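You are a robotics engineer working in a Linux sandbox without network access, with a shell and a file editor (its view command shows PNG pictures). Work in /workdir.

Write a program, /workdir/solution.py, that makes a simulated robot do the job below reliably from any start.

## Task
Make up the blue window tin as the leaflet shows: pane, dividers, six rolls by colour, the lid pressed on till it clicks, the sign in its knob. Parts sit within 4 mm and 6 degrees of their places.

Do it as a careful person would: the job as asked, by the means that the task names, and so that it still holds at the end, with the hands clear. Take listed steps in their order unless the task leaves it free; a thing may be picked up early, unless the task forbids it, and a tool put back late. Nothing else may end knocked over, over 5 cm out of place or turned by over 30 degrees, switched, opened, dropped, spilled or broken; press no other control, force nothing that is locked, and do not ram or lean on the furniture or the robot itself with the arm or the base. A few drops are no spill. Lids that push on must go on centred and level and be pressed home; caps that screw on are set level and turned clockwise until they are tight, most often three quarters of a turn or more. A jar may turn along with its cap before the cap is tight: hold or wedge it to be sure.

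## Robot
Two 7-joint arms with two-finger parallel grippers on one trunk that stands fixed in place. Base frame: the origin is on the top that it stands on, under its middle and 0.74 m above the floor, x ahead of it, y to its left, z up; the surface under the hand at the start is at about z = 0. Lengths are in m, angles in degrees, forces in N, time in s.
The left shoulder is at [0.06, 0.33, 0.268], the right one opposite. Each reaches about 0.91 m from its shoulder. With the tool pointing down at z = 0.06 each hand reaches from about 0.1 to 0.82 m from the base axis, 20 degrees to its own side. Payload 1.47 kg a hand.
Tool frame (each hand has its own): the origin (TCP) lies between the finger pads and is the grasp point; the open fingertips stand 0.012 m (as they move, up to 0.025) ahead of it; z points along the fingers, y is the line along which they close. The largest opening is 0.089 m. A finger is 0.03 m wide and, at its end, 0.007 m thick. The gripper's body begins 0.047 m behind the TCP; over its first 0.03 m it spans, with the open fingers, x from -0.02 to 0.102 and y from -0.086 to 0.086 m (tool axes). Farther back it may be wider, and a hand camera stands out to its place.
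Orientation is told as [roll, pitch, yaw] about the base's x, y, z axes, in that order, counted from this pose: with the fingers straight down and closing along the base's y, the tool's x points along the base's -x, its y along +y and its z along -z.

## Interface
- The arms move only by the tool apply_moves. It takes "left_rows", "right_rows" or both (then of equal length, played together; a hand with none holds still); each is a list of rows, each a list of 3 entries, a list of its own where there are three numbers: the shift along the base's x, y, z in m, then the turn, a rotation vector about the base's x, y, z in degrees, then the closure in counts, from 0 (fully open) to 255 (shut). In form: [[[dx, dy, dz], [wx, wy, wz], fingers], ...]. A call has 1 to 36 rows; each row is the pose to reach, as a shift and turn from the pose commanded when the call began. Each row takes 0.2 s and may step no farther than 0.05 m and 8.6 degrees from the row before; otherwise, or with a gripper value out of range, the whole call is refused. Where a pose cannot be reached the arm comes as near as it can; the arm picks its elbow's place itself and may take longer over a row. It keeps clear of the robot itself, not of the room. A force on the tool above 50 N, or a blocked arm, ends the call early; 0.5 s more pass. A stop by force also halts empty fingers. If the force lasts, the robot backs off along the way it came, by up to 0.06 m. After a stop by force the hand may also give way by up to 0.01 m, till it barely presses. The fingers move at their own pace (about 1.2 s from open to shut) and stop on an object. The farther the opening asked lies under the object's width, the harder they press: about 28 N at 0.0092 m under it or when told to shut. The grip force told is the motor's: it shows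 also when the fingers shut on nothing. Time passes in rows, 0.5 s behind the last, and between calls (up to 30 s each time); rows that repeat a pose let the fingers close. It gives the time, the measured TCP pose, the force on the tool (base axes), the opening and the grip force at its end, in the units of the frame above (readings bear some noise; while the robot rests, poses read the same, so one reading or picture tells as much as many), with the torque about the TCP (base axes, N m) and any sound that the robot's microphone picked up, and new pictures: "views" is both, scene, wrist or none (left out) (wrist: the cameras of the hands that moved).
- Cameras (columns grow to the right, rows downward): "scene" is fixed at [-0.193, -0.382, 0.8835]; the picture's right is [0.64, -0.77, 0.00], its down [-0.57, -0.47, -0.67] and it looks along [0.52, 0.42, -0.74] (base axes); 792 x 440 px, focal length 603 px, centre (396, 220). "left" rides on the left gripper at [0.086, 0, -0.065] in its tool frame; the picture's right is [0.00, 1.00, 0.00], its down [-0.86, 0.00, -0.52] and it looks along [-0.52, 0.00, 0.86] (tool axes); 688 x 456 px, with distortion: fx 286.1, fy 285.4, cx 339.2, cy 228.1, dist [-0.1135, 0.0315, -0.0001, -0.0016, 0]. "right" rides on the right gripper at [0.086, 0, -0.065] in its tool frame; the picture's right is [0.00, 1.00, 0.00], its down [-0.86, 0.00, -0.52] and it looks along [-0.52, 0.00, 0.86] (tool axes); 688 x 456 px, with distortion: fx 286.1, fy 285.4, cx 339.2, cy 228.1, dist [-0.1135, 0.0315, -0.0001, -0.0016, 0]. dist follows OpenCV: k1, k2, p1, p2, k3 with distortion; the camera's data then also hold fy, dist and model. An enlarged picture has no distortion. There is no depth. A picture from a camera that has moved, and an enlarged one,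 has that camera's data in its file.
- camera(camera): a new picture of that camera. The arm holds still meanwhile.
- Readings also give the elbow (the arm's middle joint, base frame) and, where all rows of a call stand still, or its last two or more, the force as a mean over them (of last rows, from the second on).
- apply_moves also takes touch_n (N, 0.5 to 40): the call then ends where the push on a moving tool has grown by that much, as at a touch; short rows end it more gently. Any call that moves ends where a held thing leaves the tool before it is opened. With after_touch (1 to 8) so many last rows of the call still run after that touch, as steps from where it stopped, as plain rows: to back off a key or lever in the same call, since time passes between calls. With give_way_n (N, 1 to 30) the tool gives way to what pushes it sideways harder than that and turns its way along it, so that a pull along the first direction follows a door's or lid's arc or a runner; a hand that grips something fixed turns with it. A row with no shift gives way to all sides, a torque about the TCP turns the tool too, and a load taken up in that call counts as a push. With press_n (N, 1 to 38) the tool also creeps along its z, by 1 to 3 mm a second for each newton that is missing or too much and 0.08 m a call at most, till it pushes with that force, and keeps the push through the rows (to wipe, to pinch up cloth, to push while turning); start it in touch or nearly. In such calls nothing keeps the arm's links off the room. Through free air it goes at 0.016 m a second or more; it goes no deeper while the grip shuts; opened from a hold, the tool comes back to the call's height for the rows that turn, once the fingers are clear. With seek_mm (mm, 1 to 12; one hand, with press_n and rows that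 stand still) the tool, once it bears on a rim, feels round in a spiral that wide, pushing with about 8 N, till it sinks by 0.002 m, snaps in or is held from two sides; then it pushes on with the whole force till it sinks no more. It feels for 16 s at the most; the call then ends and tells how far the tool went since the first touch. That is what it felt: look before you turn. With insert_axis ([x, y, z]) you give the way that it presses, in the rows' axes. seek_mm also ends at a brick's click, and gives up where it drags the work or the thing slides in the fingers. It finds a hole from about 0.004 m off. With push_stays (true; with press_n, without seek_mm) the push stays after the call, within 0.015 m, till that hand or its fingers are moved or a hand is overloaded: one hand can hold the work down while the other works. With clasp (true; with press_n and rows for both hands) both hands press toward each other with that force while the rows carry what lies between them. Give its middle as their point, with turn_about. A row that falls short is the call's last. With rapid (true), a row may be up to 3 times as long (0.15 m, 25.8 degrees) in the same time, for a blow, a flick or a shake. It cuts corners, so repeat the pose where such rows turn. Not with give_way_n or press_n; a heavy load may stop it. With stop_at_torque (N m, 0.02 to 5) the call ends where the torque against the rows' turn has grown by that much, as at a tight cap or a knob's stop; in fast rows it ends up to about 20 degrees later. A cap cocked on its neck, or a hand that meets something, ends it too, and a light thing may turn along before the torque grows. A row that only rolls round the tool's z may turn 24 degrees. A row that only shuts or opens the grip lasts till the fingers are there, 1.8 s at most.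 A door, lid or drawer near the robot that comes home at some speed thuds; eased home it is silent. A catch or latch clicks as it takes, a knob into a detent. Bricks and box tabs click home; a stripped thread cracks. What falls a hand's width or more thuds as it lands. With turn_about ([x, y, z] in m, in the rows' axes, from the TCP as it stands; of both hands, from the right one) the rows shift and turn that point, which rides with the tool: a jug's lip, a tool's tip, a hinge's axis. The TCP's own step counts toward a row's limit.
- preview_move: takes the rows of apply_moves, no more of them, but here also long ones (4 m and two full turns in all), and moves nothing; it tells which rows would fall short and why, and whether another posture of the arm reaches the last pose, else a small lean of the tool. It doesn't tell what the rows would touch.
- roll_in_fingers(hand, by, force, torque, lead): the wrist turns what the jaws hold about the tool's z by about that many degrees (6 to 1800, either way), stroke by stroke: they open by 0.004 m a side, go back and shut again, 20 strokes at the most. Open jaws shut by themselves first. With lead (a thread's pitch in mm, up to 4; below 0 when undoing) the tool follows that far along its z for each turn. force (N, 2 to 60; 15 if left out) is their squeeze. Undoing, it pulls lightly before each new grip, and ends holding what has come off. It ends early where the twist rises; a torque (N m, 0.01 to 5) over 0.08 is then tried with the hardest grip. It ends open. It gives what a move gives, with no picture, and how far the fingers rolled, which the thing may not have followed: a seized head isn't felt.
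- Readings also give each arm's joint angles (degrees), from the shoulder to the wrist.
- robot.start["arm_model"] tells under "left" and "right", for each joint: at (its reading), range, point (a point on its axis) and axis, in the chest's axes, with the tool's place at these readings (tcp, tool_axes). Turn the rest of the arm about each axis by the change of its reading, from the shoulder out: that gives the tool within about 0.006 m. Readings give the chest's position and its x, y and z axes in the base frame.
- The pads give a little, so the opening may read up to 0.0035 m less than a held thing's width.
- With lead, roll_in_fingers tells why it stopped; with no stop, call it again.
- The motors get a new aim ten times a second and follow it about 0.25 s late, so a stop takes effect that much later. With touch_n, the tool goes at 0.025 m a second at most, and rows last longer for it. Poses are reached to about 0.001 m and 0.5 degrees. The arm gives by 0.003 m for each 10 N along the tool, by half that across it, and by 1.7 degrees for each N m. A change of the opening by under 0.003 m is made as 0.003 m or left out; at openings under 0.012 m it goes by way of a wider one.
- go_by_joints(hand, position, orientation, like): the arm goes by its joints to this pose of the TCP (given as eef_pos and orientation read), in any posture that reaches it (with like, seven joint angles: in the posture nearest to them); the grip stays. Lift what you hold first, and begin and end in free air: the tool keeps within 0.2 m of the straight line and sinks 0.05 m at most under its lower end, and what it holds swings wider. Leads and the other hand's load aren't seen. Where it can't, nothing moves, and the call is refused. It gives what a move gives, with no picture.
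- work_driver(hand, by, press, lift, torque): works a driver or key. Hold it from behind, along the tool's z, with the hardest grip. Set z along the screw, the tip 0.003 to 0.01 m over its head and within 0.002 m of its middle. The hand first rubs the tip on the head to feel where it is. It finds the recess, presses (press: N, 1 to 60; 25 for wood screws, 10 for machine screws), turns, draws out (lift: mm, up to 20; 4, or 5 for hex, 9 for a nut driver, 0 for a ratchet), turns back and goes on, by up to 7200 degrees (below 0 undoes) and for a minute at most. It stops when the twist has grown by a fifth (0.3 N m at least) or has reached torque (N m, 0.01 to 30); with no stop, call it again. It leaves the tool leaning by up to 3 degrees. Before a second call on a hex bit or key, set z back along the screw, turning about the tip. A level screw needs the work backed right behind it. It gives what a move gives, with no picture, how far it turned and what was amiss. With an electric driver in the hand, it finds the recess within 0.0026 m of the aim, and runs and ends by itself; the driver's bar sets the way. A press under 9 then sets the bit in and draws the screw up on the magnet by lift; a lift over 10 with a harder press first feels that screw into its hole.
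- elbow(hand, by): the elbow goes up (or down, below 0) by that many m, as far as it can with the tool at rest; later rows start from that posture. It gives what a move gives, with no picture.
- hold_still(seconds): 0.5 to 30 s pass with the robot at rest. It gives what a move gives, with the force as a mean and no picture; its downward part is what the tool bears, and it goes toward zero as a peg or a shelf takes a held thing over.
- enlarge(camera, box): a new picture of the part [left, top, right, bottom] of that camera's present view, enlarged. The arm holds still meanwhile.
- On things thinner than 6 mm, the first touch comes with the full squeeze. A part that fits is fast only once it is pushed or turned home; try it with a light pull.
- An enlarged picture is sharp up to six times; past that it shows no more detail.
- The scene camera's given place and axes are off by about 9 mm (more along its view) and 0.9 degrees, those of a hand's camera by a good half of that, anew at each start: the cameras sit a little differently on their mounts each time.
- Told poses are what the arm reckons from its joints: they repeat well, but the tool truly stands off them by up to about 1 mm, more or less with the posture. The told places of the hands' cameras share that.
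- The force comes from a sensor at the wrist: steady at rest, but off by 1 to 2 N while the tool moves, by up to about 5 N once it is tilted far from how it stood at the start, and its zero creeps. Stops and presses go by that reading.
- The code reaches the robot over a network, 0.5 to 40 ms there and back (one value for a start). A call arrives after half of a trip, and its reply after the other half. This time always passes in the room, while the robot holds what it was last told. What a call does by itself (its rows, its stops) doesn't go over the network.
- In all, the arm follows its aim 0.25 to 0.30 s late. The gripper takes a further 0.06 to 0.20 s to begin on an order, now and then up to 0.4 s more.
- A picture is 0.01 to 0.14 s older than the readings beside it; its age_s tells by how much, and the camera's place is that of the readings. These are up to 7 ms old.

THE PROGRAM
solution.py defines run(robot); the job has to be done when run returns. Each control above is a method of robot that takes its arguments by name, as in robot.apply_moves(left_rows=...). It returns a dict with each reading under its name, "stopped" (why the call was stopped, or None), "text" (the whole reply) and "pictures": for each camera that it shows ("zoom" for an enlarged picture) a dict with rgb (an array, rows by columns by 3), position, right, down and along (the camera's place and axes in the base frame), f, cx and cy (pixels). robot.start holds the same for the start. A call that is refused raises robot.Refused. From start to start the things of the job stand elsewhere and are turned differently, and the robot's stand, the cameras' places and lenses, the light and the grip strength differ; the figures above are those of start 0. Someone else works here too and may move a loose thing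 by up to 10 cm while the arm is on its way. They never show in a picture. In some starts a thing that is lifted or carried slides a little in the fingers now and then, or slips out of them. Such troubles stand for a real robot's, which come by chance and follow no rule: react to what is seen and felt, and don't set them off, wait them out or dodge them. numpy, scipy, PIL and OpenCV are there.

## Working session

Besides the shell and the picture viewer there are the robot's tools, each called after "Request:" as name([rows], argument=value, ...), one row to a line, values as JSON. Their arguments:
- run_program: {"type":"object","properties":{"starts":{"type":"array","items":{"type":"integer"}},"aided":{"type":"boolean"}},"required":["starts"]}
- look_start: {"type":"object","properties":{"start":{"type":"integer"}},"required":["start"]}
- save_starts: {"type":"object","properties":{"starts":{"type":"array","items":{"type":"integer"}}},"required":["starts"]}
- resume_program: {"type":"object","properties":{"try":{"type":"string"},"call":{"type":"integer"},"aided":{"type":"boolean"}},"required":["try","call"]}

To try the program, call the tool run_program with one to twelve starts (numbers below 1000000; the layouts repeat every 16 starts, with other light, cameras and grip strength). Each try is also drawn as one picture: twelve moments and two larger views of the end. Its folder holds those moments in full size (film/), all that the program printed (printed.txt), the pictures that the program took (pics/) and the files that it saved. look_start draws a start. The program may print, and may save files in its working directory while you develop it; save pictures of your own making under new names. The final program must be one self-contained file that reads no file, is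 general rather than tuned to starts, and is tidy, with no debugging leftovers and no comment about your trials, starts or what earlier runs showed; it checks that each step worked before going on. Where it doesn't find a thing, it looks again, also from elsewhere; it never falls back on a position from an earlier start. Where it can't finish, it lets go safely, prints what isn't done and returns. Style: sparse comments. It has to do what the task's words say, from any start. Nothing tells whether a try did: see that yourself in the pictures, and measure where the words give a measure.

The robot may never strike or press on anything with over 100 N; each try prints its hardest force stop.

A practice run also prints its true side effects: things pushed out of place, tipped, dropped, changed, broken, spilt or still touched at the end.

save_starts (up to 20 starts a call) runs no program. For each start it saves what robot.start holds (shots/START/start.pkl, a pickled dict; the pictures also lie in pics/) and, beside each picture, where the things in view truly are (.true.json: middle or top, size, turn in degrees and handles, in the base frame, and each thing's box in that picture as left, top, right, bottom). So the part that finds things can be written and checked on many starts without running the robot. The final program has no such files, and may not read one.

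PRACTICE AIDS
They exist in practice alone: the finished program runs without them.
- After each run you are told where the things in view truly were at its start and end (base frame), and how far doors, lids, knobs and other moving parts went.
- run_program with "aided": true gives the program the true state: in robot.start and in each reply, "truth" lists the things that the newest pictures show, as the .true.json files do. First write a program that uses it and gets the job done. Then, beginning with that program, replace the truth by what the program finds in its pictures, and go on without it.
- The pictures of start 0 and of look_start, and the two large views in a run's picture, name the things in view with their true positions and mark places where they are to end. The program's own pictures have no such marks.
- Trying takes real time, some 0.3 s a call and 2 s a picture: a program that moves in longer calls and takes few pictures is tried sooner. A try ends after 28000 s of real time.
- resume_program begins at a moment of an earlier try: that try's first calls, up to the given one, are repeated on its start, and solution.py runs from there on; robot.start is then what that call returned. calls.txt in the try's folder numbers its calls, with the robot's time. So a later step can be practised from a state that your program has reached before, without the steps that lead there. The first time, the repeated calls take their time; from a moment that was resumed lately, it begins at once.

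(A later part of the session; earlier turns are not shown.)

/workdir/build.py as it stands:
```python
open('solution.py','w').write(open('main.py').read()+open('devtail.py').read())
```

```bash
cd /workdir && sed -n 480,930p main.py
```

```text
        within, beyond = ([support(views, self.stub, pose @ frame(side * (self.length / 2 + x))) for side in (-1, 1)]
                          for x in (-0.017, 0.017))
        return 1.5 * (max(0.35 - min(within), 0) + max(max(beyond) - 0.35, 0))

    def fit_in_slot(self, views, slot):
        pose, score = best_fit(views, self.in_slot, [slot @ frame(x) for x in (-0.025, 0.025)], [0.03, 0.003, 0, 0, 0, 1])
        return pose, score - self.misfit(views, pose)

    def measure(self, views):
        pose, score = super().measure(views)
        if self.shape is self.in_slot:
            return pose, score - self.misfit(views, pose)
        if self.shape is self.body:
            # Its lower edge may be hidden.
            high = (pose if tilt_of(pose) < 90 else pose @ self.flip) @ frame(z=self.top)
            guesses = [high @ frame(roll=roll) @ frame(z=-self.top) for roll in range(-24, 25, 8)]
            other, other_score = best_fit(views, self.upper, guesses, [0.003, 0.003, 0.003, 4, 1, 1])
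            if other_score > support(views, self.upper, guesses[3]) + 0.05:
                pose, score = other, other_score
            self.set_pose(pose @ self.flip if upside_down(views, self, pose) else pose)
            return self.pose, score
        return pose, score

    def guesses(self, places):
        """Poses in which it may have come to rest, each with the shape and the spread to fit."""
        for level in (0.004, 0.04, 0.1):
            for flat, slope in product(places(self.face, frame(z=level), level, range(0, 180, 5)), SLOPES):
                yield self.body, flat @ slope @ frame(roll=90) @ frame(*-self.centre), [0.008, 0.015, 0.008, 12, 3, 10]
        for foot in (0.002, 0.02):
            for pose in places(self.edge, frame(z=foot), foot + self.top, range(0, 180, 2), blur=1, alone=True):
                yield self.upper, pose, [0.008, 0.008, 0.008, 12, 3, 3]

    def bed(self):
        """The frame of the lying plate's upper face, with x along it."""
        normal = self.pose[:3, 1] * np.sign(self.pose[2, 1])
        return axes_at(apply(self.pose, self.centre) + 0.0015 * normal, self.pose[:3, 0], normal)

    def side_grasps(self):
        """Ways to pinch it by two edges where it lies: a penalty, the grip and the tool's pose."""
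        end = self.length / 2 - 0.015
        pinches = [(self.top, turn, shift, pitch) for turn in (0, 180) for shift in {min(end, 0.048), end} for pitch in range(-15, 46, 15)]
        if self.length < OPEN - 0.01:
            pinches += [(self.length, 90, shift, pitch) for shift in (0, -0.012, 0.012) for pitch in range(-60, 61, 15)]
        for (span, turn, shift, pitch), lean, bite, half in product(pinches, (0, -3, 3, -10, 10, -19, 19), (12, 6, 3, 1.5), (0, 180)):
            depth = bite * MM + span / 2 * abs(np.sin(np.radians(lean))) - 0.015 * abs(np.sin(np.radians(pitch)))
            tips = self.bed() @ frame(yaw=turn) @ frame(x=shift, z=-depth, roll=lean) @ frame(pitch=pitch) @ frame(yaw=half) @ DOWN
            wide = min(span + 0.009, OPEN)
            penalty = 12 / bite + (lean / 12) ** 2 + abs(pitch) / 8 + 40 * abs(shift)
            yield penalty, Grip(span, wide, span - 0.009, wide), tips @ frame(z=-fingertips(span))

    def nudges(self):
        """Ways to move it where it lies: its shift, the fingertips' place, and whether they roll it."""
        for turn, aside in product(range(0, 360, 90), (0, -0.012, 0.012, -0.022, 0.022)):
            edge = self.bed() @ frame(yaw=turn) @ frame(-(self.top if turn % 180 else self.length) / 2, aside, -0.004)
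            way = 0.04 * levelled(edge)[:3, 0]
            yield way, edge[:3, 3] - way / 2, False


class Sign(Plate):
    def __init__(self):
        super().__init__("sign", 70, 55, (YELLOW, YELLOW_ON_TAN, YELLOW), frame(z=0.1235), product(range(-20, 21, 2), range(40, 50, 2)))

    def set_pose(self, pose, inside=False):
        super().set_pose(pose)
        if inside:
            self.shape = self.upper

    def guesses(self, places):
        for (shape, pose, spread), turn in product(super().guesses(places), (0, 90)):
            yield shape, pose @ frame(*self.centre, pitch=turn) @ frame(*-self.centre), spread


class Roll(Part):
    grip, depth, core = Grip(0.05, 0.064, 0.04, 0.053), 0.019, np.linspace(-0.03, 0.03, 5)[:, None] * UP
    top, foot, centre, turns, raises = 0.049, 0.049, np.zeros(3), range(0, 360, 20), (0, 0.009)

    def __init__(self, colour, x, y):
        super().__init__(colour + " roll", ROLL_END, Cylinder(TINTS[colour]))
        self.colour, self.seat = colour, frame(x, y, FLOOR + self.foot, yaw=90)

    def set_pose(self, pose, inside=False):
        self.pose = pose @ DOWN if pose[2, 2] < 0 else pose
        self.lying, leaning = tilt_of(self.pose) > 45, tilt_of(self.pose) > 8
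        self.shape, self.size = (self.body, 0.14) if leaning else (ROLL_END, 0.09)
        self.spread = [0.008, 0.012, 0.012, 10, 6, 0] if leaning else [0.012, 0.012, 0.006, 0, 0, 0]

    def guesses(self, places):
        for level in (0.03, 0.06, 0.09, 0.12):
            for flat, slope in product(places(self.body, frame(z=level, pitch=90), level, range(0, 180, 10)), (0, 25, -25, 50, -50)):
                yield self.body, flat @ frame(pitch=slope), [0.015, 0.008, 0.015, 10, 14, 0]
        for level in (0.102, 0.135, 0.16):
            for pose in places(ROLL_END, frame(z=level - self.top), level, [0], blur=1):
                yield ROLL_END, pose, [0.004, 0.004, 0.012, 0, 0, 0]

    def bed(self):
        """The frame of the lying roll with x along it and z upward."""
        return axes_at(self.pose[:3, 3], self.pose[:3, 2], upward(self.pose[:3, 2]))

    def side_grasps(self):
        for turn, lean in product((0, 180), (0, 12, -12, 24, -24)):
            yield (lean / 15) ** 2, Grip(0.05, 0.06, 0.04, 0.06), self.bed() @ frame(roll=lean) @ frame(z=0.008, yaw=turn) @ DOWN

    def nudges(self):
        for side in (-1, 1):
            along, across, _ = side * levelled(self.bed())[:3, :3].T
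            yield 0.016 * across, self.pose[:3, 3] - 0.002 * across + 0.025 * UP, True
            yield 0.04 * along, self.pose[:3, 3] - 0.07 * along - 0.005 * UP, False


class Lid(Part):
    grip, depth = Grip(0.024, 0.045, 0.0, 0.04), 0.023
    top, size, seat, clicked = 0.059, 0.15, frame(z=0.0785), False
    spread = [0.008, 0.008, 0.005, 4, 4, 3]

    def __init__(self):
        lid = (-115, 115, -80, 80, 0, 31.5)
        super().__init__("lid", Boxes([lid], BLUE, bevel=0.9), Boxes([lid, (-23, 23, -12, 12, 0, 59)], BLUE))
        self.face, self.core = face(230, 160, 31.5, BLUE), np.array([[0, 0, 0.03]])

    def guesses(self, places):
        for level in (0.04, 0.07, 0.1, 0.12):
            for flat, slope in product(places(self.face, frame(z=level - 0.0315), level, range(0, 180, 4)), SLOPES):
                yield self.shape, flat @ slope, [0.015, 0.015, 0.015, 12, 12, 4]


CAMERA, SIGHT = np.array([0.086, 0, -0.065]), np.array([-0.518, 0, 0.855])
HOUSING = np.array([*product(np.linspace(0.03, 0.103, 6), (-0.025, 0, 0.025), np.linspace(-0.05, -0.11, 6)),
                    *product((-0.04, 0, 0.04), (-0.045, 0, 0.045), np.linspace(-0.09, -0.21, 5))])


@lru_cache
def hand_hull(width):
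    return np.r_[finger(width, -1), finger(width, 1), HOUSING]


def viewpoint(point, yaw, distance):
    tool = frame(yaw=yaw) @ DOWN
    return frame(*(point - apply(tool, CAMERA + distance * SIGHT))) @ tool


class Hand:
    def __init__(self, robot, side, walls):
        self.robot, self.side, self.sign, self.walls = robot, side, 1 if side == "right" else -1, walls
        model, chest = robot.start["arm_model"][side], np.array(robot.start["chest position"])
        self.zero, self.limits = np.radians(model["at"]), np.radians(model["range"])
        self.points, self.axes = np.array(model["point"]) + chest, unit(np.array(model["axis"]))
        self.home = np.eye(4)
        self.home[:3, :3], self.home[:3, 3] = np.array(model["tool_axes"]).T, np.array(model["tcp"]) + chest
        self.column = np.array([0.06, -0.33 * self.sign])
        self.mount, self.closure, self.failed, self.knocks = np.zeros(6), 0, [], 0
        self.load, self.held, self.origin, self.clicked = None, None, None, False
        self.read(robot.start)
        self.aim = self.pose

    def forward(self, joints):
        chain, points, axes = np.eye(4), [], []
        turns = Rotation.from_rotvec(self.axes * (joints - self.zero)[:, None]).as_matrix()
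        for point, axis, turn in zip(self.points, self.axes, turns):
            points.append(apply(chain, point))
            axes.append(chain[:3, :3] @ axis)
            link = np.eye(4)
            link[:3, :3], link[:3, 3] = turn, point - turn @ point
            chain = chain @ link
        return chain @ self.home, np.array(points), np.array(axes)

    def joints(self, pose):
        """Joint angles for the pose with the elbow up, or None if it is out of reach or beyond the table."""
        if self.walls.pose is not None and self.walls.distance(apply(pose, hand_hull(OPEN))).min() < 0:
            return None
        x, y = pose[:2, 3] - self.column
        azimuth = np.degrees(np.arctan2(y, x))
        yaw = np.degrees(np.arctan2(-pose[0, 1], pose[1, 1]))
        joints = np.radians([self.sign * azimuth, -20, 0, 130, 0, 75, self.sign * (180 - (yaw - azimuth) % 360)])
        free = [0, 1, 3, 4, 5, 6]
        for _ in range(30):
            tool, points, axes = self.forward(joints)
            error = np.r_[pose[:3, 3] - tool[:3, 3], 0.3 * np.radians(turn_between(tool, pose))]
            if np.linalg.norm(error) < 1e-4:
                joints[6] = (joints[6] + np.pi) % (2 * np.pi) - np.pi
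                inside = np.minimum(joints - self.limits[:, 0], self.limits[:, 1] - joints).min() > np.radians(2)
                return np.degrees(joints) if inside else None
            slope = np.c_[np.cross(axes, tool[:3, 3] - points), 0.3 * axes].T[:, free]
            step = np.linalg.solve(slope.T @ slope + 1e-5 * np.eye(6), slope.T @ error)
            joints[free] += step * min(1, 0.4 / abs(step).max())
        return None

    def crowding(self, pose, width, things, margin):
        """A penalty for too little room between the hand and the robot, the wall, the table or the things."""
        hull = apply(pose, hand_hull(width))
        gaps = [np.linalg.norm(hull[:, :2] - axis, axis=1).min() - radius
                for axis, radius in ((self.column, 0.06), (self.column * [1, -1], 0.145), (0, 0.06))]
        gaps += [0.68 - hull[:, 0].max(), hull[:, 2].min() + 0.012]
        near = [thing.distance(hull).min() for thing in things]
        touching = 8 * sum(gap < MM for gap in near) + 20 * (gaps[1] < -0.006)
        return sum((max(margin - gap, 0) / 0.006) ** 2 for gap in gaps + near) + touching

    def cost(self, pose, width, things, margin=0.012):
        """How awkward a pose is: by the room, the joints, the reach and what has failed there before."""
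        joints = self.joints(pose)
        if joints is None:
            return np.inf
        failures = sum(apart(pose, bad) < 0.012 and np.linalg.norm(turn_between(pose, bad)) < 6 for bad in self.failed)
        strain = (joints[6] / 130) ** 4 + np.sum((pose[:2, 3] - self.column) ** 2) / 0.25
        return self.crowding(pose, width, things, margin) + strain + 30 * failures

    def read(self, reply):
        self.pose = frame(*reply[self.side + "_eef_pos"], *reply[self.side + "_orientation"]) @ DOWN
        self.width = reply[self.side + "_width"]
        self.clicked |= any(sound in reply.get("text", "") for sound in ("snap", "click"))
        if self.load and self.width < self.held.squeeze + 0.0012:
            part, self.load, self.aim = self.load, None, self.pose
            part.lose(self.pose)
            raise Trouble(f"the {part.name} is not in the fingers")
        return reply

    def rows(self, rows, **options):
        rows = [[list(map(float, shift)), list(map(float, turn)), self.closure] for shift, turn in rows]
        return self.read(self.robot.apply_moves(**{self.side + "_rows": rows}, **options))

    def stay(self, count, **options):
        return self.rows(np.zeros((count, 2, 3)), **options)

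    def grip(self, width):
        closure = float(255 * (1 - width / OPEN))
        if closure != self.closure:
            self.closure = closure
            self.stay(3)

    def take(self, part, grip, origin):
        self.grip(grip.squeeze)
        self.load, self.held, self.origin, self.clicked = part, grip, origin, False
        self.stay(1)
        if not -0.0045 < self.width - grip.width < 0.0015:
            self.load = None
            raise Trouble(f"the {part.name} is askew or not alone in the fingers")

    def let_go(self):
        self.load = None
        self.grip(self.held.release)

    def move(self, goal, step=0.03, **options):
        """Goes in a straight line; tells whether something stopped it."""
        for _ in range(2):
            shift, turn = goal[:3, 3] - self.aim[:3, 3], turn_between(self.aim, goal)
            count = int(max(np.linalg.norm(shift) / step, np.linalg.norm(turn) / 6)) + 1
            start = self.aim
            for first in range(0, count, 36):
                rows = np.arange(1, min(count - first, 36) + 1)[:, None, None] / count * np.array([shift, turn])
                stopped = self.rows(rows, **options)["stopped"]
                share = (self.pose - start)[:3, 3] @ shift / (shift @ shift + 1e-9) if stopped else (first + len(rows)) / count
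                self.aim = np.eye(4)
                self.aim[:3, :3] = Rotation.from_rotvec(min(share, 1) * turn, degrees=True).as_matrix() @ start[:3, :3]
                self.aim[:3, 3] = start[:3, 3] + share * shift
                if stopped:
                    return True
            if np.linalg.norm(self.pose[:3, 3] - goal[:3, 3]) < 0.003:
                return False
            self.aim = self.pose
        self.failed.append(goal)
        raise Unreachable(f"the {self.side} hand falls short")

    def rise(self, z):
        if self.pose[2, 3] < z - 0.003:
            self.move(at_height(self.aim, z))

    def travel(self, goal):
        """Goes by the joints, doing any turning well ahead of the arms' columns."""
        joints = self.joints(goal)
        if joints is None:
            raise Unreachable(f"the {self.side} hand cannot reach that far")
        legs = [(goal, joints)]
        if np.linalg.norm(turn_between(self.pose, goal)) > 20:
            for end in (goal, self.pose):
                ahead = frame(x=0.3 - end[0, 3]) @ end
                there, via = self.joints(end), self.joints(ahead)
                if end[0, 3] < 0.27 and there is not None and via is not None and abs(via - there).max() < 90:
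                    legs.insert(0, (ahead, via))
        for pose, like in legs:
            angles = Rotation.from_matrix((pose @ DOWN)[:3, :3]).as_euler("xyz", degrees=True)
            try:
                reply = self.robot.go_by_joints(hand=self.side, position=pose[:3, 3].tolist(),
                                                orientation=angles.tolist(), like=like.tolist())
            except self.robot.Refused:
                self.failed.append(goal)
                raise Unreachable(f"the {self.side} arm has no way there") from None
            stopped = self.read(reply)["stopped"]
            self.aim = self.pose if stopped else pose
            if stopped:
                self.knocks += 1
                self.failed.append(goal)
                raise Trouble(stopped)

    def look(self, point=None, zoom=1):
        self.read(self.robot.hold_still(seconds=0.5))
        if point is None:
            picture = self.robot.camera(camera=self.side)["pictures"][self.side]
        else:
            lens = self.robot.start["pictures"][self.side]
            ray = apply(inverse(self.pose), point) - CAMERA
            offset = np.array([ray[1], ray @ np.cross(SIGHT, [0, 1, 0])]) / (ray @ SIGHT)
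            size = np.array(lens["rgb"].shape[1::-1])
            half = size / 2 / zoom
            middle = np.clip([lens["cx"], lens["cy"]] + lens["f"] * offset, half, size - half)
            box = np.r_[middle - half, middle + half].astype(int).tolist()
            picture = self.robot.enlarge(camera=self.side, box=box)["pictures"]["zoom"]
        return View(picture, self.mount, self.pose, self.width)


SURVEY = {"right": ((0.42, -0.32, 90, 0), (0.46, -0.36, 180, 22), (0.46, -0.1, 180, 22), (0.42, -0.24, 270, 0)),
          "left": ((0.34, 0.16, 90, 0), (0.38, 0.14, 180, 22), (0.38, 0.4, 180, 22), (0.34, 0.36, 260, 0))}
WIGGLE = ((0, 0), (-1, 0), (1, 0), (-2, 0), (2, 0), (0, -1.5), (0, 1.5), (-3, 0), (3, 0))
TOLERANCES = ((0.0025, 2.5), (0.0032, 3.5), (0.004, 5))
MEETING = (0.35, 0, 0.3)
RAILS = (-100, -50, 0, 50, 100)


class Job:
    def __init__(self, robot):
        # The wall behind the leaflet and the shelf to its right.
        self.walls = Thing("walls", Boxes([(-900, 900, 180, 900, -100, 900), (695, 1500, -900, 900, -100, 900)], None, step=500))
        self.hands = Hand(robot, "right", self.walls), Hand(robot, "left", self.walls)
        self.tin = Thing("tin", TIN, Boxes([(-111.5, 111.5, -76.5, 76.5, 0, 3), *WALLS], BLUE, step=50), frame(0.3, 0.05))
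        self.leaflet = Thing("leaflet", Boxes([(-210, 210, 0, 300, 0, 0)], BRIGHT), Boxes([(-210, 210, 0, 300, -170, 0)], BRIGHT))
        rails = [(-120, 120, y - 10, y + 10, 0, 22) for y in RAILS]
        self.rack = Thing("slotted board", face(250, 250, 8, DARK), Boxes([(-125, 125, -125, 125, 0, 8), *rails], DARK, step=50))
        card = TAN_ON_YELLOW, TAN, TAN
        self.pane = Plate("pane", 170, 84, (GLASS, GLASS, None), frame(0, -0.0709, FLOOR))
        self.long = Plate("long divider", 214, 56, card, frame(0, 0.0041, FLOOR), product((-37, -35, 35, 37), range(30, 56, 2)))
        self.shorts = [Plate("short divider", 136, 56, card, frame(x, 0.0041, FLOOR, yaw=90), product((-1, 1), range(2, 28, 2)))
                       for x in (-0.0361, 0.0361)]
        self.rolls = [Roll(colour, x, y) for colour, x in zip(TINTS, (-0.0723, 0, 0.0723)) for y in (0.0391, -0.031)]
        self.lid, self.sign = Lid(), Sign()
        self.parts = [self.pane, self.long, *self.shorts, *self.rolls, self.lid, self.sign]
        self.parked, self.reviewer, self.clutter, self.surveys = set(), None, None, 0

    def other(self, hand):
        return self.hands[hand is self.hands[0]]

    def things(self, without=None):
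        return [thing for thing in (self.tin, self.leaflet, self.walls, *self.parts) if thing.pose is not None and thing is not without]

    def missing(self, kind):
        held = [hand.load for hand in self.hands]
        return [part for part in self.parts if isinstance(part, kind) and part.pose is None and part not in held]

    def park(self, hand):
        """Puts the hand aside, facing the tin."""
        if hand not in self.parked:
            hand.rise(CARRY)
            x, y = self.tin.pose[:2, 3]
            hand.travel(frame(max(x, 0.3), y - 0.38 * hand.sign, 0.4, yaw=90 * hand.sign) @ DOWN)
            if not hand.load:
                hand.grip(OPEN)
            self.parked.add(hand)

    def use(self, hand):
        self.park(self.other(hand))
        self.parked.discard(hand)

    # Finding things

    def overview(self):
        """Pictures of the whole table, from other places each time."""
        views, round_ = [], self.surveys % 3
        self.surveys += 1
        for hand in self.hands:
            if not hand.load:
                self.use(hand)
                hand.grip(OPEN)
                for x, y, yaw, tilt in SURVEY[hand.side]:
                    shift = (0, -0.05, 0.04)[round_]
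                    with suppress(Unreachable):
                        hand.travel(frame(x + shift, y + shift * hand.sign / 2, 0.37, yaw=yaw + 400 * shift) @ DOWN @ frame(pitch=tilt))
                        views.append(hand.look())
        return views

    def around(self, hand, point, size, count=3):
        """Close pictures of a point from several sides."""
        self.use(hand)
        hand.rise(0.2)
        if not hand.load:
            hand.grip(OPEN)
        x, y = point[:2] - hand.column
        views, azimuth = [], np.degrees(np.arctan2(y, x))
        outside = CLOSED_TIN.distance(apply(inverse(self.tin.pose), [point * [1, 1, 0]]))[0] > 0
        for k, wanted in enumerate(np.linspace(300, 60, count)):
            options = []
            for turn, farther in product(range(-60, 61, 20), (0, 0.06, 0.12)):
                distance = 0.28 + 0.04 * (k % 2) + farther
                pose = viewpoint(point, azimuth + wanted + turn, distance)
                hidden = CLOSED_TIN.distance(apply(inverse(self.tin.pose), np.linspace(point, apply(pose, CAMERA), 20))) < 0.02
                cost = hand.cost(pose, OPEN, self.things(), 0.03) + (turn / 25) ** 2 + farther / 0.04 + 1.5 * hidden.sum() * outside
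                options.append((cost, distance, pose))
            for cost, distance, pose in sorted(options, key=lambda option: option[0])[:3]:
                with suppress(Unreachable):
                    if cost < 30:
                        hand.travel(pose)
                        views.append(hand.look(point, max(0.75 * distance / size, 1.4)))
                    break
        if len(views) < 2:
            raise Trouble("there is no way to a close look")
        return views

    def tin_guesses(self, views, *known):
        rim = (230, 160, 110) if self.lid.clicked else (223, 153, 90)
        places = [*known, *sweep(views, face(*rim, BLUE), np.eye(4), rim[2] * MM, range(0, 180, 4), 8, blur=2, spacing=0.05)]
        found = [best_fit(views, self.tin.shape, [place, place @ frame(yaw=180)], [0.01, 0.01, 0, 0, 0, 4]) for place in places]
        return sorted(found, key=lambda item: -support(views, self.tin.shape, item[0], 6))

    def calibrate(self, hand, guess):
        """Finds the tin and, from its known shape, how the hand's camera sits on its mount."""
        views, results = self.around(hand, apply(guess, 0.06 * UP), 0.135, 4), []
        spread = [0.012, 0.012, 0, 0, 0, 4]
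        for flip in (0, 180):
            hand.mount[:] = 0
            pose = search(views, TIN, guess @ frame(yaw=flip), spread)
            pose = refine(views, TIN, pose, spread, (16, 12, 8, 5, 3, 2, 2), hand.mount)
            results.append((support(views, TIN, pose), pose, hand.mount.copy()))
        score, pose, mount = max(results, key=lambda result: result[0])
        if score > 0.6:
            self.tin.pose, hand.mount[:] = pose, mount
        else:
            hand.mount[:] = 0
        return score > 0.6

    def begin(self):
        for _ in range(3):
            views = self.overview()
            for guess, _ in self.tin_guesses(views)[:2]:
                with suppress(Trouble):
                    if self.calibrate(self.hands[1], guess) and self.calibrate(self.hands[0], self.tin.pose):
                        self.parked.clear()
                        return self.find_parts(views)
        raise Trouble("the tin is not to be found")

    def find_tin(self, views):
        pose, score = self.tin_guesses(views, self.tin.pose)[0]
        if score > 0.45 and apart(pose, self.tin.pose) < 0.15:
            self.set_tin(pose)

    def set_tin(self, pose):
        for part in self.parts:
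            if part.placed:
                part.pose = pose @ inverse(self.tin.pose) @ part.pose
        if apart(pose, self.tin.pose) > 0.02:
            self.parked.clear()
        self.tin.pose = pose

    def find_parts(self, views):
        shape = self.leaflet.shape
        guesses = sweep(views, shape, frame(z=0.005, roll=60), 0, range(-130, -49, 2), 10)
```

```bash
cd /workdir && sed -n 930,1402p main.py
```

```text
        guesses = sweep(views, shape, frame(z=0.005, roll=60), 0, range(-130, -49, 2), 10)
        pose, score = best_fit(views, shape, guesses, [0.03, 0.004, 0.004, 0, 1.5, 1])
        if score > 0.55:
            self.leaflet.pose, self.walls.pose = pose, levelled(pose)
        for part in self.parts:
            if not part.placed and not any(hand.load is part for hand in self.hands):
                part.pose = None
        if self.lid.pose is None:
            guesses = sweep(views, self.lid.face, frame(z=0.007), 0.04, range(0, 180, 4), 3, [self.tin])
            pose, score = best_fit(views, self.lid.shape, guesses, self.lid.spread)
            self.lid.pose = pose if score > 0.4 else None
        self.find_plates(views)
        self.find_rolls(views)
        self.clutter = cv2.dilate(np.linalg.norm(edges_from_above(views, 0.004, None, 1.5), axis=2), np.ones((25, 25)))

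    def find_plates(self, views):
        guesses = sweep(views, self.rack.shape, np.eye(4), 0.008, range(0, 90, 3), 2, [self.tin])
        board, _ = best_fit(views, self.rack.shape, guesses, [0.005, 0.005, 0, 0, 0, 3])
        slots = Boxes([(-120, 120, y - 2.5, y + 2.5, 22, 22) for y in RAILS], DARK)
        self.rack.pose = max(board, board @ frame(yaw=90), key=lambda pose: support(views, slots, pose))
        plates = self.missing(Plate)
        found = [[plate.fit_in_slot(views, self.rack.pose @ frame(y=y * MM, z=0.008)) for y in RAILS] for plate in plates]
        scores = np.array([[score for _, score in row] for row in found]).reshape(-1, len(RAILS))
        for k, slot in zip(*linear_sum_assignment(np.maximum(scores, 0.45), maximize=True)):
            if scores[k, slot] > (0.45 if plates[k].lost_at is None else 0.55):
                plates[k].set_pose(found[k][slot][0])

    def find_fallen(self, views, part, least):
        """Looks for a part that lies, leans or stands anywhere, above all near where it was lost."""
        def places(shape, rest, level, turns, blur=1.5, alone=False):
            avoid = [thing for thing in self.things() if alone or thing is self.leaflet]
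            return sweep(views, shape, rest, level, turns, 4, avoid, blur, part.lost_at)

        found = [(*fit(views, shape, pose, spread), shape, spread) for shape, pose, spread in part.guesses(places)]
        found = [item for item in sorted(found, key=lambda item: -item[1]) if self.may_be(views, part, item[0])]
        found = [fit(views, shape, pose, spread) for pose, _, shape, spread in found[:6]] + [item[:2] for item in found[:1]]
        for pose, score in sorted(found, key=lambda item: -item[1]):
            if score > least and self.may_be(views, part, pose):
                return part.set_pose(pose)

    def may_be(self, views, part, pose):
        """Whether the part could be at that pose, by its colour and by what else is there."""
        core = apply(pose, part.core)
        gaps = np.min([core[:, 2]] + [thing.distance(core) for thing in self.things()], 0)
        if part in self.rolls:
            return gaps.min() > 0.017 and colour_of(views, pose) == part.colour
        shared = [np.mean(thing.distance(core) < 0.004) for thing in self.things() if isinstance(thing, Plate)]
        return gaps.min() > -0.006 and max(shared, default=0) < 0.35

    def find_rolls(self, views):
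        def take(found, colour=None):
            for pose, score in sorted(found, key=lambda item: -item[1]):
                for roll in self.missing(Roll):
                    if score > 0.45 and colour in (None, roll.colour) and self.may_be(views, roll, pose):
                        roll.set_pose(pose)

        guesses = sweep(views, ROLL_END, frame(z=0.053), 0.102, [0], 8, self.things(), blur=1)
        standing = [fit(views, ROLL_END, pose, [0.004, 0.004, 0.005, 0, 0, 0]) for pose in guesses]
        take([(pose, score) for pose, score in standing if score > 0.62])
        for colour in reversed(TINTS):
            if any(roll.pose is None for roll in self.rolls if roll.colour == colour):
                shape = Cylinder(TINTS[colour])
                guesses = sweep(views, shape, frame(z=0.027, pitch=90), 0.027, range(0, 180, 10), 20, self.things() + [self.rack])
                take([fit(views, shape, pose, [0.004, 0.008, 0.015, 10, 0, 0]) for pose in guesses], colour)

    def survey(self):
        views = self.overview()
        self.find_tin(views)
        self.find_parts(views)
        self.reviewer = None
        return views

    def find_again(self, part):
        """Looks over the table, then closely where the part was lost, then in the tin."""
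        views = self.survey()
        if part.pose is None:
            part.lose(self.rack.pose if isinstance(part, Plate) else self.tin.pose)
            point = at_height(part.lost_at, 0.04)[:3, 3]
            self.find_fallen(self.around(self.hands[int(point[1] > 0)], point, 0.25, 4), part, 0.56)
        if part.pose is None:
            self.confirm(self.hands[part.tries % 2], part)
        if part.pose is None:
            self.find_fallen(views, part, 0.45)

    def inspect(self, hand, part):
        """Measures where the part is from close by."""
        point = apply(part.pose, part.centre if part.lying else 0.6 * part.top * UP)
        views = self.around(hand, point, part.size)
        pose, score = part.measure(views)
        if score < (0.42 if part.lying else 0.5) or part in self.rolls and colour_of(views, pose) != part.colour:
            part.lose(part.pose)
            raise Trouble(f"the {part.name} is not where it was")
        part.pose, part.lost_at = levelled(pose) if tilt_of(pose) < 1.5 else pose, None

    def review(self, hand, fresh=None):
        """Measures the tin and checks the part just put in, and the rolls that stand in it."""
        for again in (False, True):
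            height = 0.135 if self.sign.placed else 0.11 if self.lid.placed else 0.06
            views = self.around(hand, apply(self.tin.pose, height * UP), 0.135)
            pose, score = fit(views, self.tin.shape, self.tin.pose, [0.006, 0.006, 0, 0, 0, 3])
            if score > (0.2 if again else 0.5):
                break
            if again:
                raise Trouble("the tin is not to be found")
            self.survey()
        self.set_tin(pose)
        self.reviewer = hand
        for part in self.parts:
            if part.placed and (part is fresh or part is self.lid or part in self.rolls and not self.lid.placed):
                self.check(views, part, *TOLERANCES[max(part.tries // 3, part is not fresh)])

    def check(self, views, part, off, lean):
        seat = self.seat(part)
        pose, score = fit(views, part.shape, seat, np.minimum(part.spread, [0.002, 0.002, 0.0005, 1, 0.3, 1]))
        other = best_fit(views, part.shape, [frame(z=z) @ seat for z in np.arange(0, 0.03 if score < 0.5 else MM, 0.007)], part.spread)
        if other[1] > score + 0.12:
            pose, score = other
        error, seen = inverse(seat) @ pose, score > (0.4 if part in (self.pane, self.lid) else 0.55)
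        if part is self.lid and self.lid.clicked:
            part.pose = pose if seen else seat
        elif seen:
            part.pose = pose
            part.placed = part is not self.lid and apart(pose, seat) < off and error[2, 3] < 0.0035 and tilt_of(error) < lean
        else:
            part.placed = False
            part.lose(seat)

    def seat(self, part):
        if part is self.sign and self.lid.placed:
            return at_height(levelled(self.lid.pose), part.seat[2, 3])
        return self.tin.pose @ part.seat

    # Handling things

    def ease(self, hand, part, pose, width, margin=0.012):
        if hand.joints(at_height(pose, CARRY)) is None:
            return np.inf
        return hand.cost(pose, width, self.things(without=part), margin)

    def seats(self, hand, part, hold):
        poses = [self.seat(part) @ frame(yaw=turn) for turn in (0, 180)]
        return sorted(((self.ease(hand, part, pose @ hold, part.grip.release, 0.005), pose) for pose in poses), key=lambda option: option[0])

    def plan(self, part, hands=None):
        """The easiest way to take the part to its seat."""
        best = Plan(np.inf, None, None, None, None)
        for hand in hands or self.hands:
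            across, options = 20 * ((part.pose[1, 3] - self.tin.pose[1, 3]) * hand.sign > 0.12), []
            if part.lying:
                options = [(across + penalty + self.digging(tool, grip), grip, tool, part.pose) for penalty, grip, tool in part.side_grasps()]
            for higher, tilt in product(part.raises, part.tilts):
                penalty, hold = across + (tilt / 12) ** 2 + higher / MM, frame(z=higher) @ part.hold(tilt)
                if not part.lying and penalty < best.cost:
                    penalty += self.seats(hand, part, hold)[0][0]
                    poses = [part.pose @ frame(yaw=turn) for turn in part.turns]
                    options += [(penalty + self.trapping(part, pose @ hold), part.grip, pose @ hold, pose) for pose in poses]
            for penalty, grip, tool, pose in sorted(options, key=lambda option: option[0]):
                if penalty < best.cost and penalty + hand.crowding(tool, grip.opening, self.things(part), 0.012) < best.cost:
                    cost = penalty + self.ease(hand, part, tool, grip.opening)
                    if cost < best.cost:
                        best = Plan(cost, hand, grip, tool, inverse(pose) @ tool)
        if best.hand is None:
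            raise Trouble(f"the {part.name} is out of reach")
        return best

    def trapping(self, part, tool):
        """A penalty for anything else that the fingers would shut on."""
        widths = np.linspace(part.grip.width, part.grip.opening, 5)
        tips = apply(tool, [(x, side * width / 2, fingertips(width)) for x, side, width in product((-0.015, 0, 0.015), (-1, 1), widths)])
        return 60 * any(thing.distance(tips).min() < 0 for thing in self.things(without=part))

    def digging(self, tool, grip):
        """A penalty for fingers that would have to sink into the table or the slotted board."""
        hull = apply(tool, hand_hull(grip.width))
        hull = hull[hull[:, 2] < 0.025]
        return 5 * (min(hull[:, 2].min(initial=0), self.rack.distance(hull).min(initial=0)) / MM) ** 2

    def hemmed_in(self, part, plan):
        hull = apply(plan.grasp, hand_hull(plan.grip.opening))
        hull = hull[apply(inverse(part.bed()), hull)[:, 2] > 0.002]
        gap = min(thing.distance(hull).min() for thing in self.things(without=part) + [self.rack])
        return gap < 0.002 or self.digging(plan.grasp, plan.grip) > 45

    def cramped(self, part, way):
        """A penalty for moving the part toward other things, across rails or to where it was moved before."""
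        core = apply(part.pose, part.core)
        goal = core.mean(0) + way
        beside = np.array([thing.distance(core + way + 0.02 * UP) for thing in self.things(without=part)])
        rails = np.array([self.rack.distance(core + share * way) for share in (0.25, 0.5, 0.75, 1)])
        inward = max(0.15 - apart(frame(*goal), self.rack.pose), 0)
        known = any(np.linalg.norm(goal - place) < 0.6 * np.linalg.norm(way) for place in part.trail)
        return 1000 * (np.maximum(0.07 - beside, 0) ** 2).sum() + 3000 * np.maximum(-0.002 - rails, 0).sum() + 300 * inward + 30 * known

    def nudge(self, hand, part):
        """Pushes or rolls a lying part with the fingertips, away from what it lies against."""
        options = []
        for way, point, rolling in part.nudges():
            penalty, width = self.cramped(part, way), 0.03 * rolling
            for turn, tilt in product(range(90, 450, 180 if rolling else 90), (0, 20, -20)):
                tips = frame(*point + 0.0035 * (tilt != 0) * UP, yaw=heading(part.bed()) + turn)
                start = tips @ DOWN @ frame(pitch=tilt) @ frame(z=-fingertips(width))
                cost = max(self.ease(hand, part, pose, width) + hand.crowding(pose, width, [self.rack], 0.008)
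                           for pose in (start, frame(*way) @ start))
                askew = np.linalg.norm(np.cross(point - apply(part.pose, part.centre), unit(way))) * (not rolling)
                options.append((penalty + cost + abs(tilt) / 4 + 100 * askew, way, start, width))
        _, way, start, width = min(options, key=lambda option: option[0])
        middle = apply(part.pose, part.centre)
        part.trail += middle, middle + way
        hand.travel(at_height(start, CARRY))
        hand.grip(width)
        if hand.move(frame(z=0.06) @ start, touch_n=8) or hand.move(frame(z=0.006) @ start, step=0.002, touch_n=5):
            hand.failed.append(start)
            raise Trouble(f"the fingers met something over the {part.name}")
        if width:
            hand.move(frame(z=-0.006) @ start, step=MM, touch_n=3)
            hand.rows([(max(k, 0) * way / 8, (0, 0, 0)) for k in range(-2, 17)], press_n=4, insert_axis=[0, 0, -1])
            hand.aim = hand.pose
        else:
            if hand.move(start, step=MM / 2, touch_n=3):
                hand.move(frame(z=MM / 2) @ hand.aim)
            hand.move(frame(*1.25 * way) @ hand.aim, step=0.0015, touch_n=4)
        hand.move(frame(z=0.01) @ hand.aim, step=0.002)
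        views = self.around(hand, middle + way, part.size + 0.02)
        part.pose, _ = best_fit(views, part.shape, [frame(*share * way) @ part.pose for share in np.arange(0, 2.1, 0.25)], part.spread)

    def pick(self, part, plan):
        _, hand, grip, grasp, _ = plan
        back = upward(grasp[:3, 1])
        before = frame(*(0.07 if part.lying else 0.045) * back) @ grasp
        hand.travel(at_height(before, CARRY))
        hand.grip(grip.opening)
        touched = hand.move(before, touch_n=8)
        _, score = fit([hand.look()], part.shape, part.pose, [0.002, 0.002, 0.002, 0, 0, 0])
        if score < 0.5 and (part.doubted is None or apart(part.doubted, part.pose) > 0.003):
            part.doubted = part.pose
            raise Trouble(f"the {part.name} seems to have been moved")
        slack = 0.007 if part in self.rolls and part.lying else 0.003
        if touched or hand.move(grasp, step=0.002, touch_n=5) and hand.pose[2, 3] > grasp[2, 3] + slack:
            hand.failed.append(grasp)
            hand.move(before)
            raise Trouble(f"the hand met something beside the {part.name}")
        hand.take(part, grip, grasp)
        hand.rise(CARRY)

    def offer_roll(self, giver, taker, roll, middle):
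        """Turns the roll's open end to the taker; tells the roll's pose as the taker sees it, and the hold."""
        def facing(distance):
            return middle @ frame(z=distance) @ DOWN

        def show(offer):
            giver.travel(offer)
            taker.travel(facing(0.15))
            return taker.look(apply(middle, roll.top * UP), 2.5)

        offers = [frame(*MEETING, 0, -45 * end, 90 * end * giver.sign) @ DOWN @ frame(z=-0.008) for end in (1, -1)]
        roughness = []
        for offer in offers:
            view = show(offer)
            pose, _ = fit([view], ROLL_END, middle, [0.012, 0.012, 0, 0, 0, 0])
            roughness.append(crinkles(view, pose))
            taker.travel(facing(0.26))
        views = [show(offers[np.argmax(roughness)])]
        taker.grip(0.07)
        taker.move(facing(0.095))
        pose, score = fit(views + [taker.look()], ROLL_END, middle, [0.012, 0.012, 0.004, 0, 0, 0])
        if score < 0.4:
            raise Trouble("the roll is not seen in the other hand")
        return pose, roll.hold()

    def offer_plate(self, giver, taker, plate, held):
        """Turns the plate's upper edge to the taker; tells the plate's pose as the taker sees it, and the hold."""
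        plate.depth, options, in_the_way = 0.016, [], apply(held, hand_hull(giver.held.release))
        for turn, tilt, shift in product((0, 180), (0, 15, -15, 25, -25), (0, -0.02, 0.02)):
            hold = frame(shift, yaw=turn) @ plate.hold(tilt)
            gap = min(cdist(apply(frame(z=z) @ hold, hand_hull(0.03)), in_the_way).min() for z in (0, 0.02, 0.04))
            penalty = min(self.seats(taker, plate, hold)[0][0], 50) + (tilt / 12) ** 2 + 300 * abs(shift) + (max(0.012 - gap, 0) / MM) ** 2
            for side, lean, swing in product((90, -90), (30, 45, 60, 75), (0, 30, -30)):
                pose = frame(*MEETING, 0, -lean, swing - 90 * giver.sign) @ frame(*-plate.centre, yaw=side)
                steep = max(tilt_of(pose @ held @ DOWN), lean)
                if steep < 85 and all(penalty < option[0] for option in options):
                    cost = giver.cost(pose @ held, OPEN, []) + taker.cost(pose @ frame(z=0.1) @ hold, OPEN, [])
                    options.append((penalty + cost + (steep / 45) ** 2 + abs(swing) / 30, pose, hold))
        _, pose, hold = min(options, key=lambda option: option[0])
        giver.travel(pose @ held)
        views = []
        for aside in (0.08, 0):
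            taker.travel(pose @ frame(y=aside * np.sign(held[1, 2]), z=0.1) @ hold)
            views.append(taker.look())
        taker.grip(0.03)
        seen, score = fit(views, plate.body, pose, [0.005, 0.005, 0.004, 4, 2, 4])
        return seen if score > 0.4 else pose, hold

    def hand_over(self, giver, part, held):
        """The other hand takes a part that was lying by its upper end."""
        taker = self.other(giver)
        self.parked.discard(taker)
        try:
            if part in self.rolls:
                pose, hold = self.offer_roll(giver, taker, part, frame(*MEETING, 0, -45, -90 * giver.sign))
            else:
                pose, hold = self.offer_plate(giver, taker, part, held)
            taker.move(pose @ frame(z=0.035) @ hold)
            if taker.move(pose @ hold, step=0.002, touch_n=5):
                raise Trouble("the hands have met")
            taker.take(part, part.grip, None)
        except Trouble:
            taker.grip(part.grip.opening)
            taker.move(taker.aim @ frame(z=-0.08))
            raise
        giver.let_go()
        giver.move(giver.aim @ frame(z=-0.08), step=0.01)
        part.pose = None
        self.use(taker)
        return taker, hold

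    def tin_in_place(self, watcher):
        view = watcher.look(apply(self.tin.pose, 0.05 * UP), 2.5)
        pose, score = fit([view], self.tin.shape, self.tin.pose, [0.004, 0.004, 0, 0, 0, 2])
        return score > 0.3 and apart(pose, self.tin.pose) < 0.006

    def lower(self, hand, seat, hold, slack, height=0.0):
        """Feels the part down to that height over its seat, trying a little to the sides where it catches."""
        for x, y in WIGGLE:
            goal = seat @ frame(x * MM, y * MM, height) @ hold
            hand.move(at_height(goal, hand.pose[2, 3] + 0.003), touch_n=8)
            if not hand.move(goal, step=MM, touch_n=3) or hand.pose[2, 3] - goal[2, 3] < slack:
                return
            hand.move(frame(z=0.003) @ hand.aim)
        raise Trouble(f"the {hand.load.name} catches on something")

    def press_lid(self, hand):
        for force, rows in ((12, 8), (25, 8), (38, 8), (38, 24)):
            if force < 30 or not hand.clicked:
                hand.stay(rows, press_n=force, insert_axis=[0, 0, -1])
        hand.aim = hand.pose
        if not hand.clicked:
            hand.move(frame(z=-0.014) @ hand.aim, step=0.4 * MM, touch_n=40)
        if not hand.clicked:
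            raise Trouble("the lid has not clicked")
        self.lid.clicked, self.tin.shape = True, CLOSED_TIN

    def hover(self, hand, part, hold):
        """Brings the part over its seat, either way round; tells the seat."""
        height = 0.03 if part in (self.lid, self.sign) else 0.102
        checked = False
        for _ in range(3):
            seat = self.seats(hand, part, hold)[0][1]
            with suppress(Unreachable):
                hand.rise(CARRY)
                hand.travel(at_height(seat @ hold, CARRY + 0.02 * (part is self.sign)))
                if checked or self.tin_in_place(self.other(hand)):
                    hand.move(seat @ frame(z=height) @ hold)
                    return seat
                checked = True
                self.review(self.other(hand))
                self.use(hand)
        raise Trouble(f"there is no way to the {part.name}'s seat")

    def set_in(self, hand, part, hold):
        seat = self.hover(hand, part, hold)
        if part in self.shorts:
            # Its back end runs close by the wall, and the fingers must stay over the long divider.
            self.lower(hand, frame(*-0.002 * self.tin.pose[:3, 1]) @ seat, hold, 0, 0.075)
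            self.lower(hand, seat, hold, 0.004, part.depth + 0.002)
        elif part in self.rolls:
            self.lower(hand, seat, hold, 0.02, 0.004)
        else:
            self.lower(hand, seat, hold, 0.013 if part in (self.lid, self.sign) else 0.03, -0.003)
        if part is self.lid:
            self.press_lid(hand)
        hand.let_go()
        hand.rise(CARRY)

    def confirm(self, hand, part):
        part.set_pose(self.seat(part), inside=True)
        part.placed = True
        self.review(hand, part)

    def next_part(self):
        return next((part for part in self.parts if not part.placed), None)

    def put(self, part):
        if part.pose is None:
            self.find_again(part)
            if part is not self.next_part() or part.pose is None:
                return
        hand = self.plan(part).hand
        placer = self.other(hand) if part.lying else hand
        if self.reviewer is not placer:
            self.review(placer)
            if part is not self.next_part() or part.pose is None:
                return
        for again in range(4):
            self.inspect(hand, part)
            plan = self.plan(part, [hand])
            if again == 3 or not part.lying or not self.hemmed_in(part, plan):
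                break
            self.nudge(hand, part)
        self.pick(part, plan)
        if part.inverted:
            return self.tip_over(hand, part, plan.hold)
        hand, hold = self.hand_over(hand, part, plan.hold) if part.lying else (hand, plan.hold)
        self.set_in(hand, part, hold)
        self.confirm(hand, part)

    def free_spot(self, hand, part):
        """A pose for the part on the bare table."""
        middle = np.s_[70:-70:12, 90:180:12]
        spots = GRID[middle].reshape(-1, 3)
        room = np.min([thing.distance(spots) for thing in self.things(part) + [self.rack]], 0)
        best = np.argsort(self.clutter[middle].ravel() + 20 * np.maximum(part.size - 0.03 - room, 0))[:30]
        poses = [frame(*spot + part.foot * UP, yaw=turn) for spot in spots[best] for turn in range(0, 360, 90)]
        return min(poses, key=lambda pose: self.ease(hand, part, pose @ part.hold(), part.grip.opening) + 10 * abs(pose[1, 3]))

    def set_down(self, hand):
        """Puts what the hand holds back where it came from."""
        part = hand.load
        self.use(hand)
        if hand.origin is None:
            part.set_pose(self.free_spot(hand, part))
            hand.origin = part.pose @ part.hold()
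        hand.rise(CARRY)
        with suppress(Trouble):
            hand.travel(at_height(hand.origin, CARRY))
            hand.move(frame(z=0.04) @ hand.origin, touch_n=5)
            self.lower(hand, hand.origin @ DOWN, DOWN, 0.01)
        if hand.load:
            hand.move(at_height(hand.aim, hand.origin[2, 3]), step=0.002, touch_n=3)
            hand.let_go()

    def tip_over(self, hand, plate, hold):
        """Lays a plate that is held by its foot on the table, to be taken anew."""
        spot = self.free_spot(hand, plate)
        poses = [spot @ frame(z=0.002, yaw=turn) @ frame(y=0.02 * side, roll=50 * side) @ hold for turn in (0, 180) for side in (-1, 1)]
        hand.origin = min(poses, key=lambda pose: self.ease(hand, plate, pose, plate.grip.release))
        self.set_down(hand)
        hand.move(hand.aim @ frame(z=-0.04), step=0.005)
        plate.lose(spot)

    def recover(self):
        """Lifts the hands clear and sets down whatever is held."""
        self.reviewer = None
        for hand in sorted(self.hands, key=lambda hand: hand.load is not None):
            with suppress(Trouble):
                if hand.load:
                    self.set_down(hand)
                if hand.pose[2, 3] < CARRY - 0.01:
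                    hand.grip(min(hand.width + 0.01, OPEN))
                    hand.rise(CARRY)

    def work(self):
        self.begin()
        while (part := self.next_part()) and part.tries < 8 and sum(hand.knocks for hand in self.hands) < 2:
            part.tries += 1
            try:
                self.put(part)
            except Trouble as trouble:
                print(f"Trying again: {trouble}.")
                self.recover()


def run(robot):
    job = Job(robot)
    try:
        job.work()
    except Trouble as trouble:
        print(trouble)
    for hand in job.hands:
        with suppress(Trouble):
            job.park(hand)
    undone = [part.name for part in job.parts if not part.placed]
    print("Not done: " + ", ".join(undone) if undone else "The tin is made up.")
```

```bash
cd /workdir && python3 build.py && cat sumlog.py && cat verify.py && ls runs | tail -30; df -h /workdir | tail -1; du -sh runs
```

```text
import sys,re,glob
for f in sorted(sum((glob.glob(f'runs/{a}*/log.txt') for a in sys.argv[1:]),[])):
    print('==',f.split('/')[1]); L=open(f).read().split('\n')
    for i,l in enumerate(L):
        bad=re.search(r'TROUBLE|REFUSED|END|DROP|RESULT|find_fallen|nudge|Traceback|Error|missing: \w|False|heard: (?!snap)|left the tool|blocked|above',l)
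        if 'touch' in l and not re.search(r'lower',L[i+1]): bad=1
        if bad: print(re.sub(r'np\.|apply_moves |stopped in row \d+ \(\w+ hand\)','',l)[:190])
import sys,glob,pickle,numpy as np
from main import frame,inverse,apply
for r in sorted(sum((glob.glob(f'runs/{a}*') for a in sys.argv[1:]),[])):
    m=pickle.load(open(r+'/meta.pkl','rb')); W={}
    for e in m:
        T=e['truth'] or []; tin=[t for t in T if 'window tin' in t['name']]
        if not tin: continue
        F=inverse(frame(*tin[0]['centre'][:2],0,yaw=tin[0]['yaw'])@frame(y=-.0015))
        S=[('pane',(0,-70.9,46)),('long',(0,4.1,32)),('short',(-36.1,4.1,32)),('short',(36.1,4.1,32))]+[(c,(x,y,53)) for c,x in (('white',-72.3),('pink',0),('green',72.3)) for y in (39.1,-31)]+[('lid',(0,0,108)),('sign',(0,0,151))]
        for k,(n,s) in enumerate(S):
            for t in T:
                d=apply(F,t['centre'])*1000-s
                if n in t['name'] and np.linalg.norm(d)<15: W[k]='%s%.1f%s'%(n[:2],np.linalg.norm(d),'t%d'%t['tilt'] if t['tilt']>1 else '')
    print(r[-3:],*[W.get(k,'MISSING') for k in range(12)])
022_start330
022_start331
022_start332
022_start333
023_start334
023_start335
023_start336
023_start337
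023_start338
023_start339
023_start343
023_start344
024_start334
024_start335
024_start336
024_start337
024_start338
024_start339
024_start343
024_start344
025_start340
025_start341
025_start342
025_start345
025_start346
025_start347
025_start349
026_start341
027_start341
028_start349
/dev/vda        252G  4.5G   77G   6% /
3.1G	runs
```

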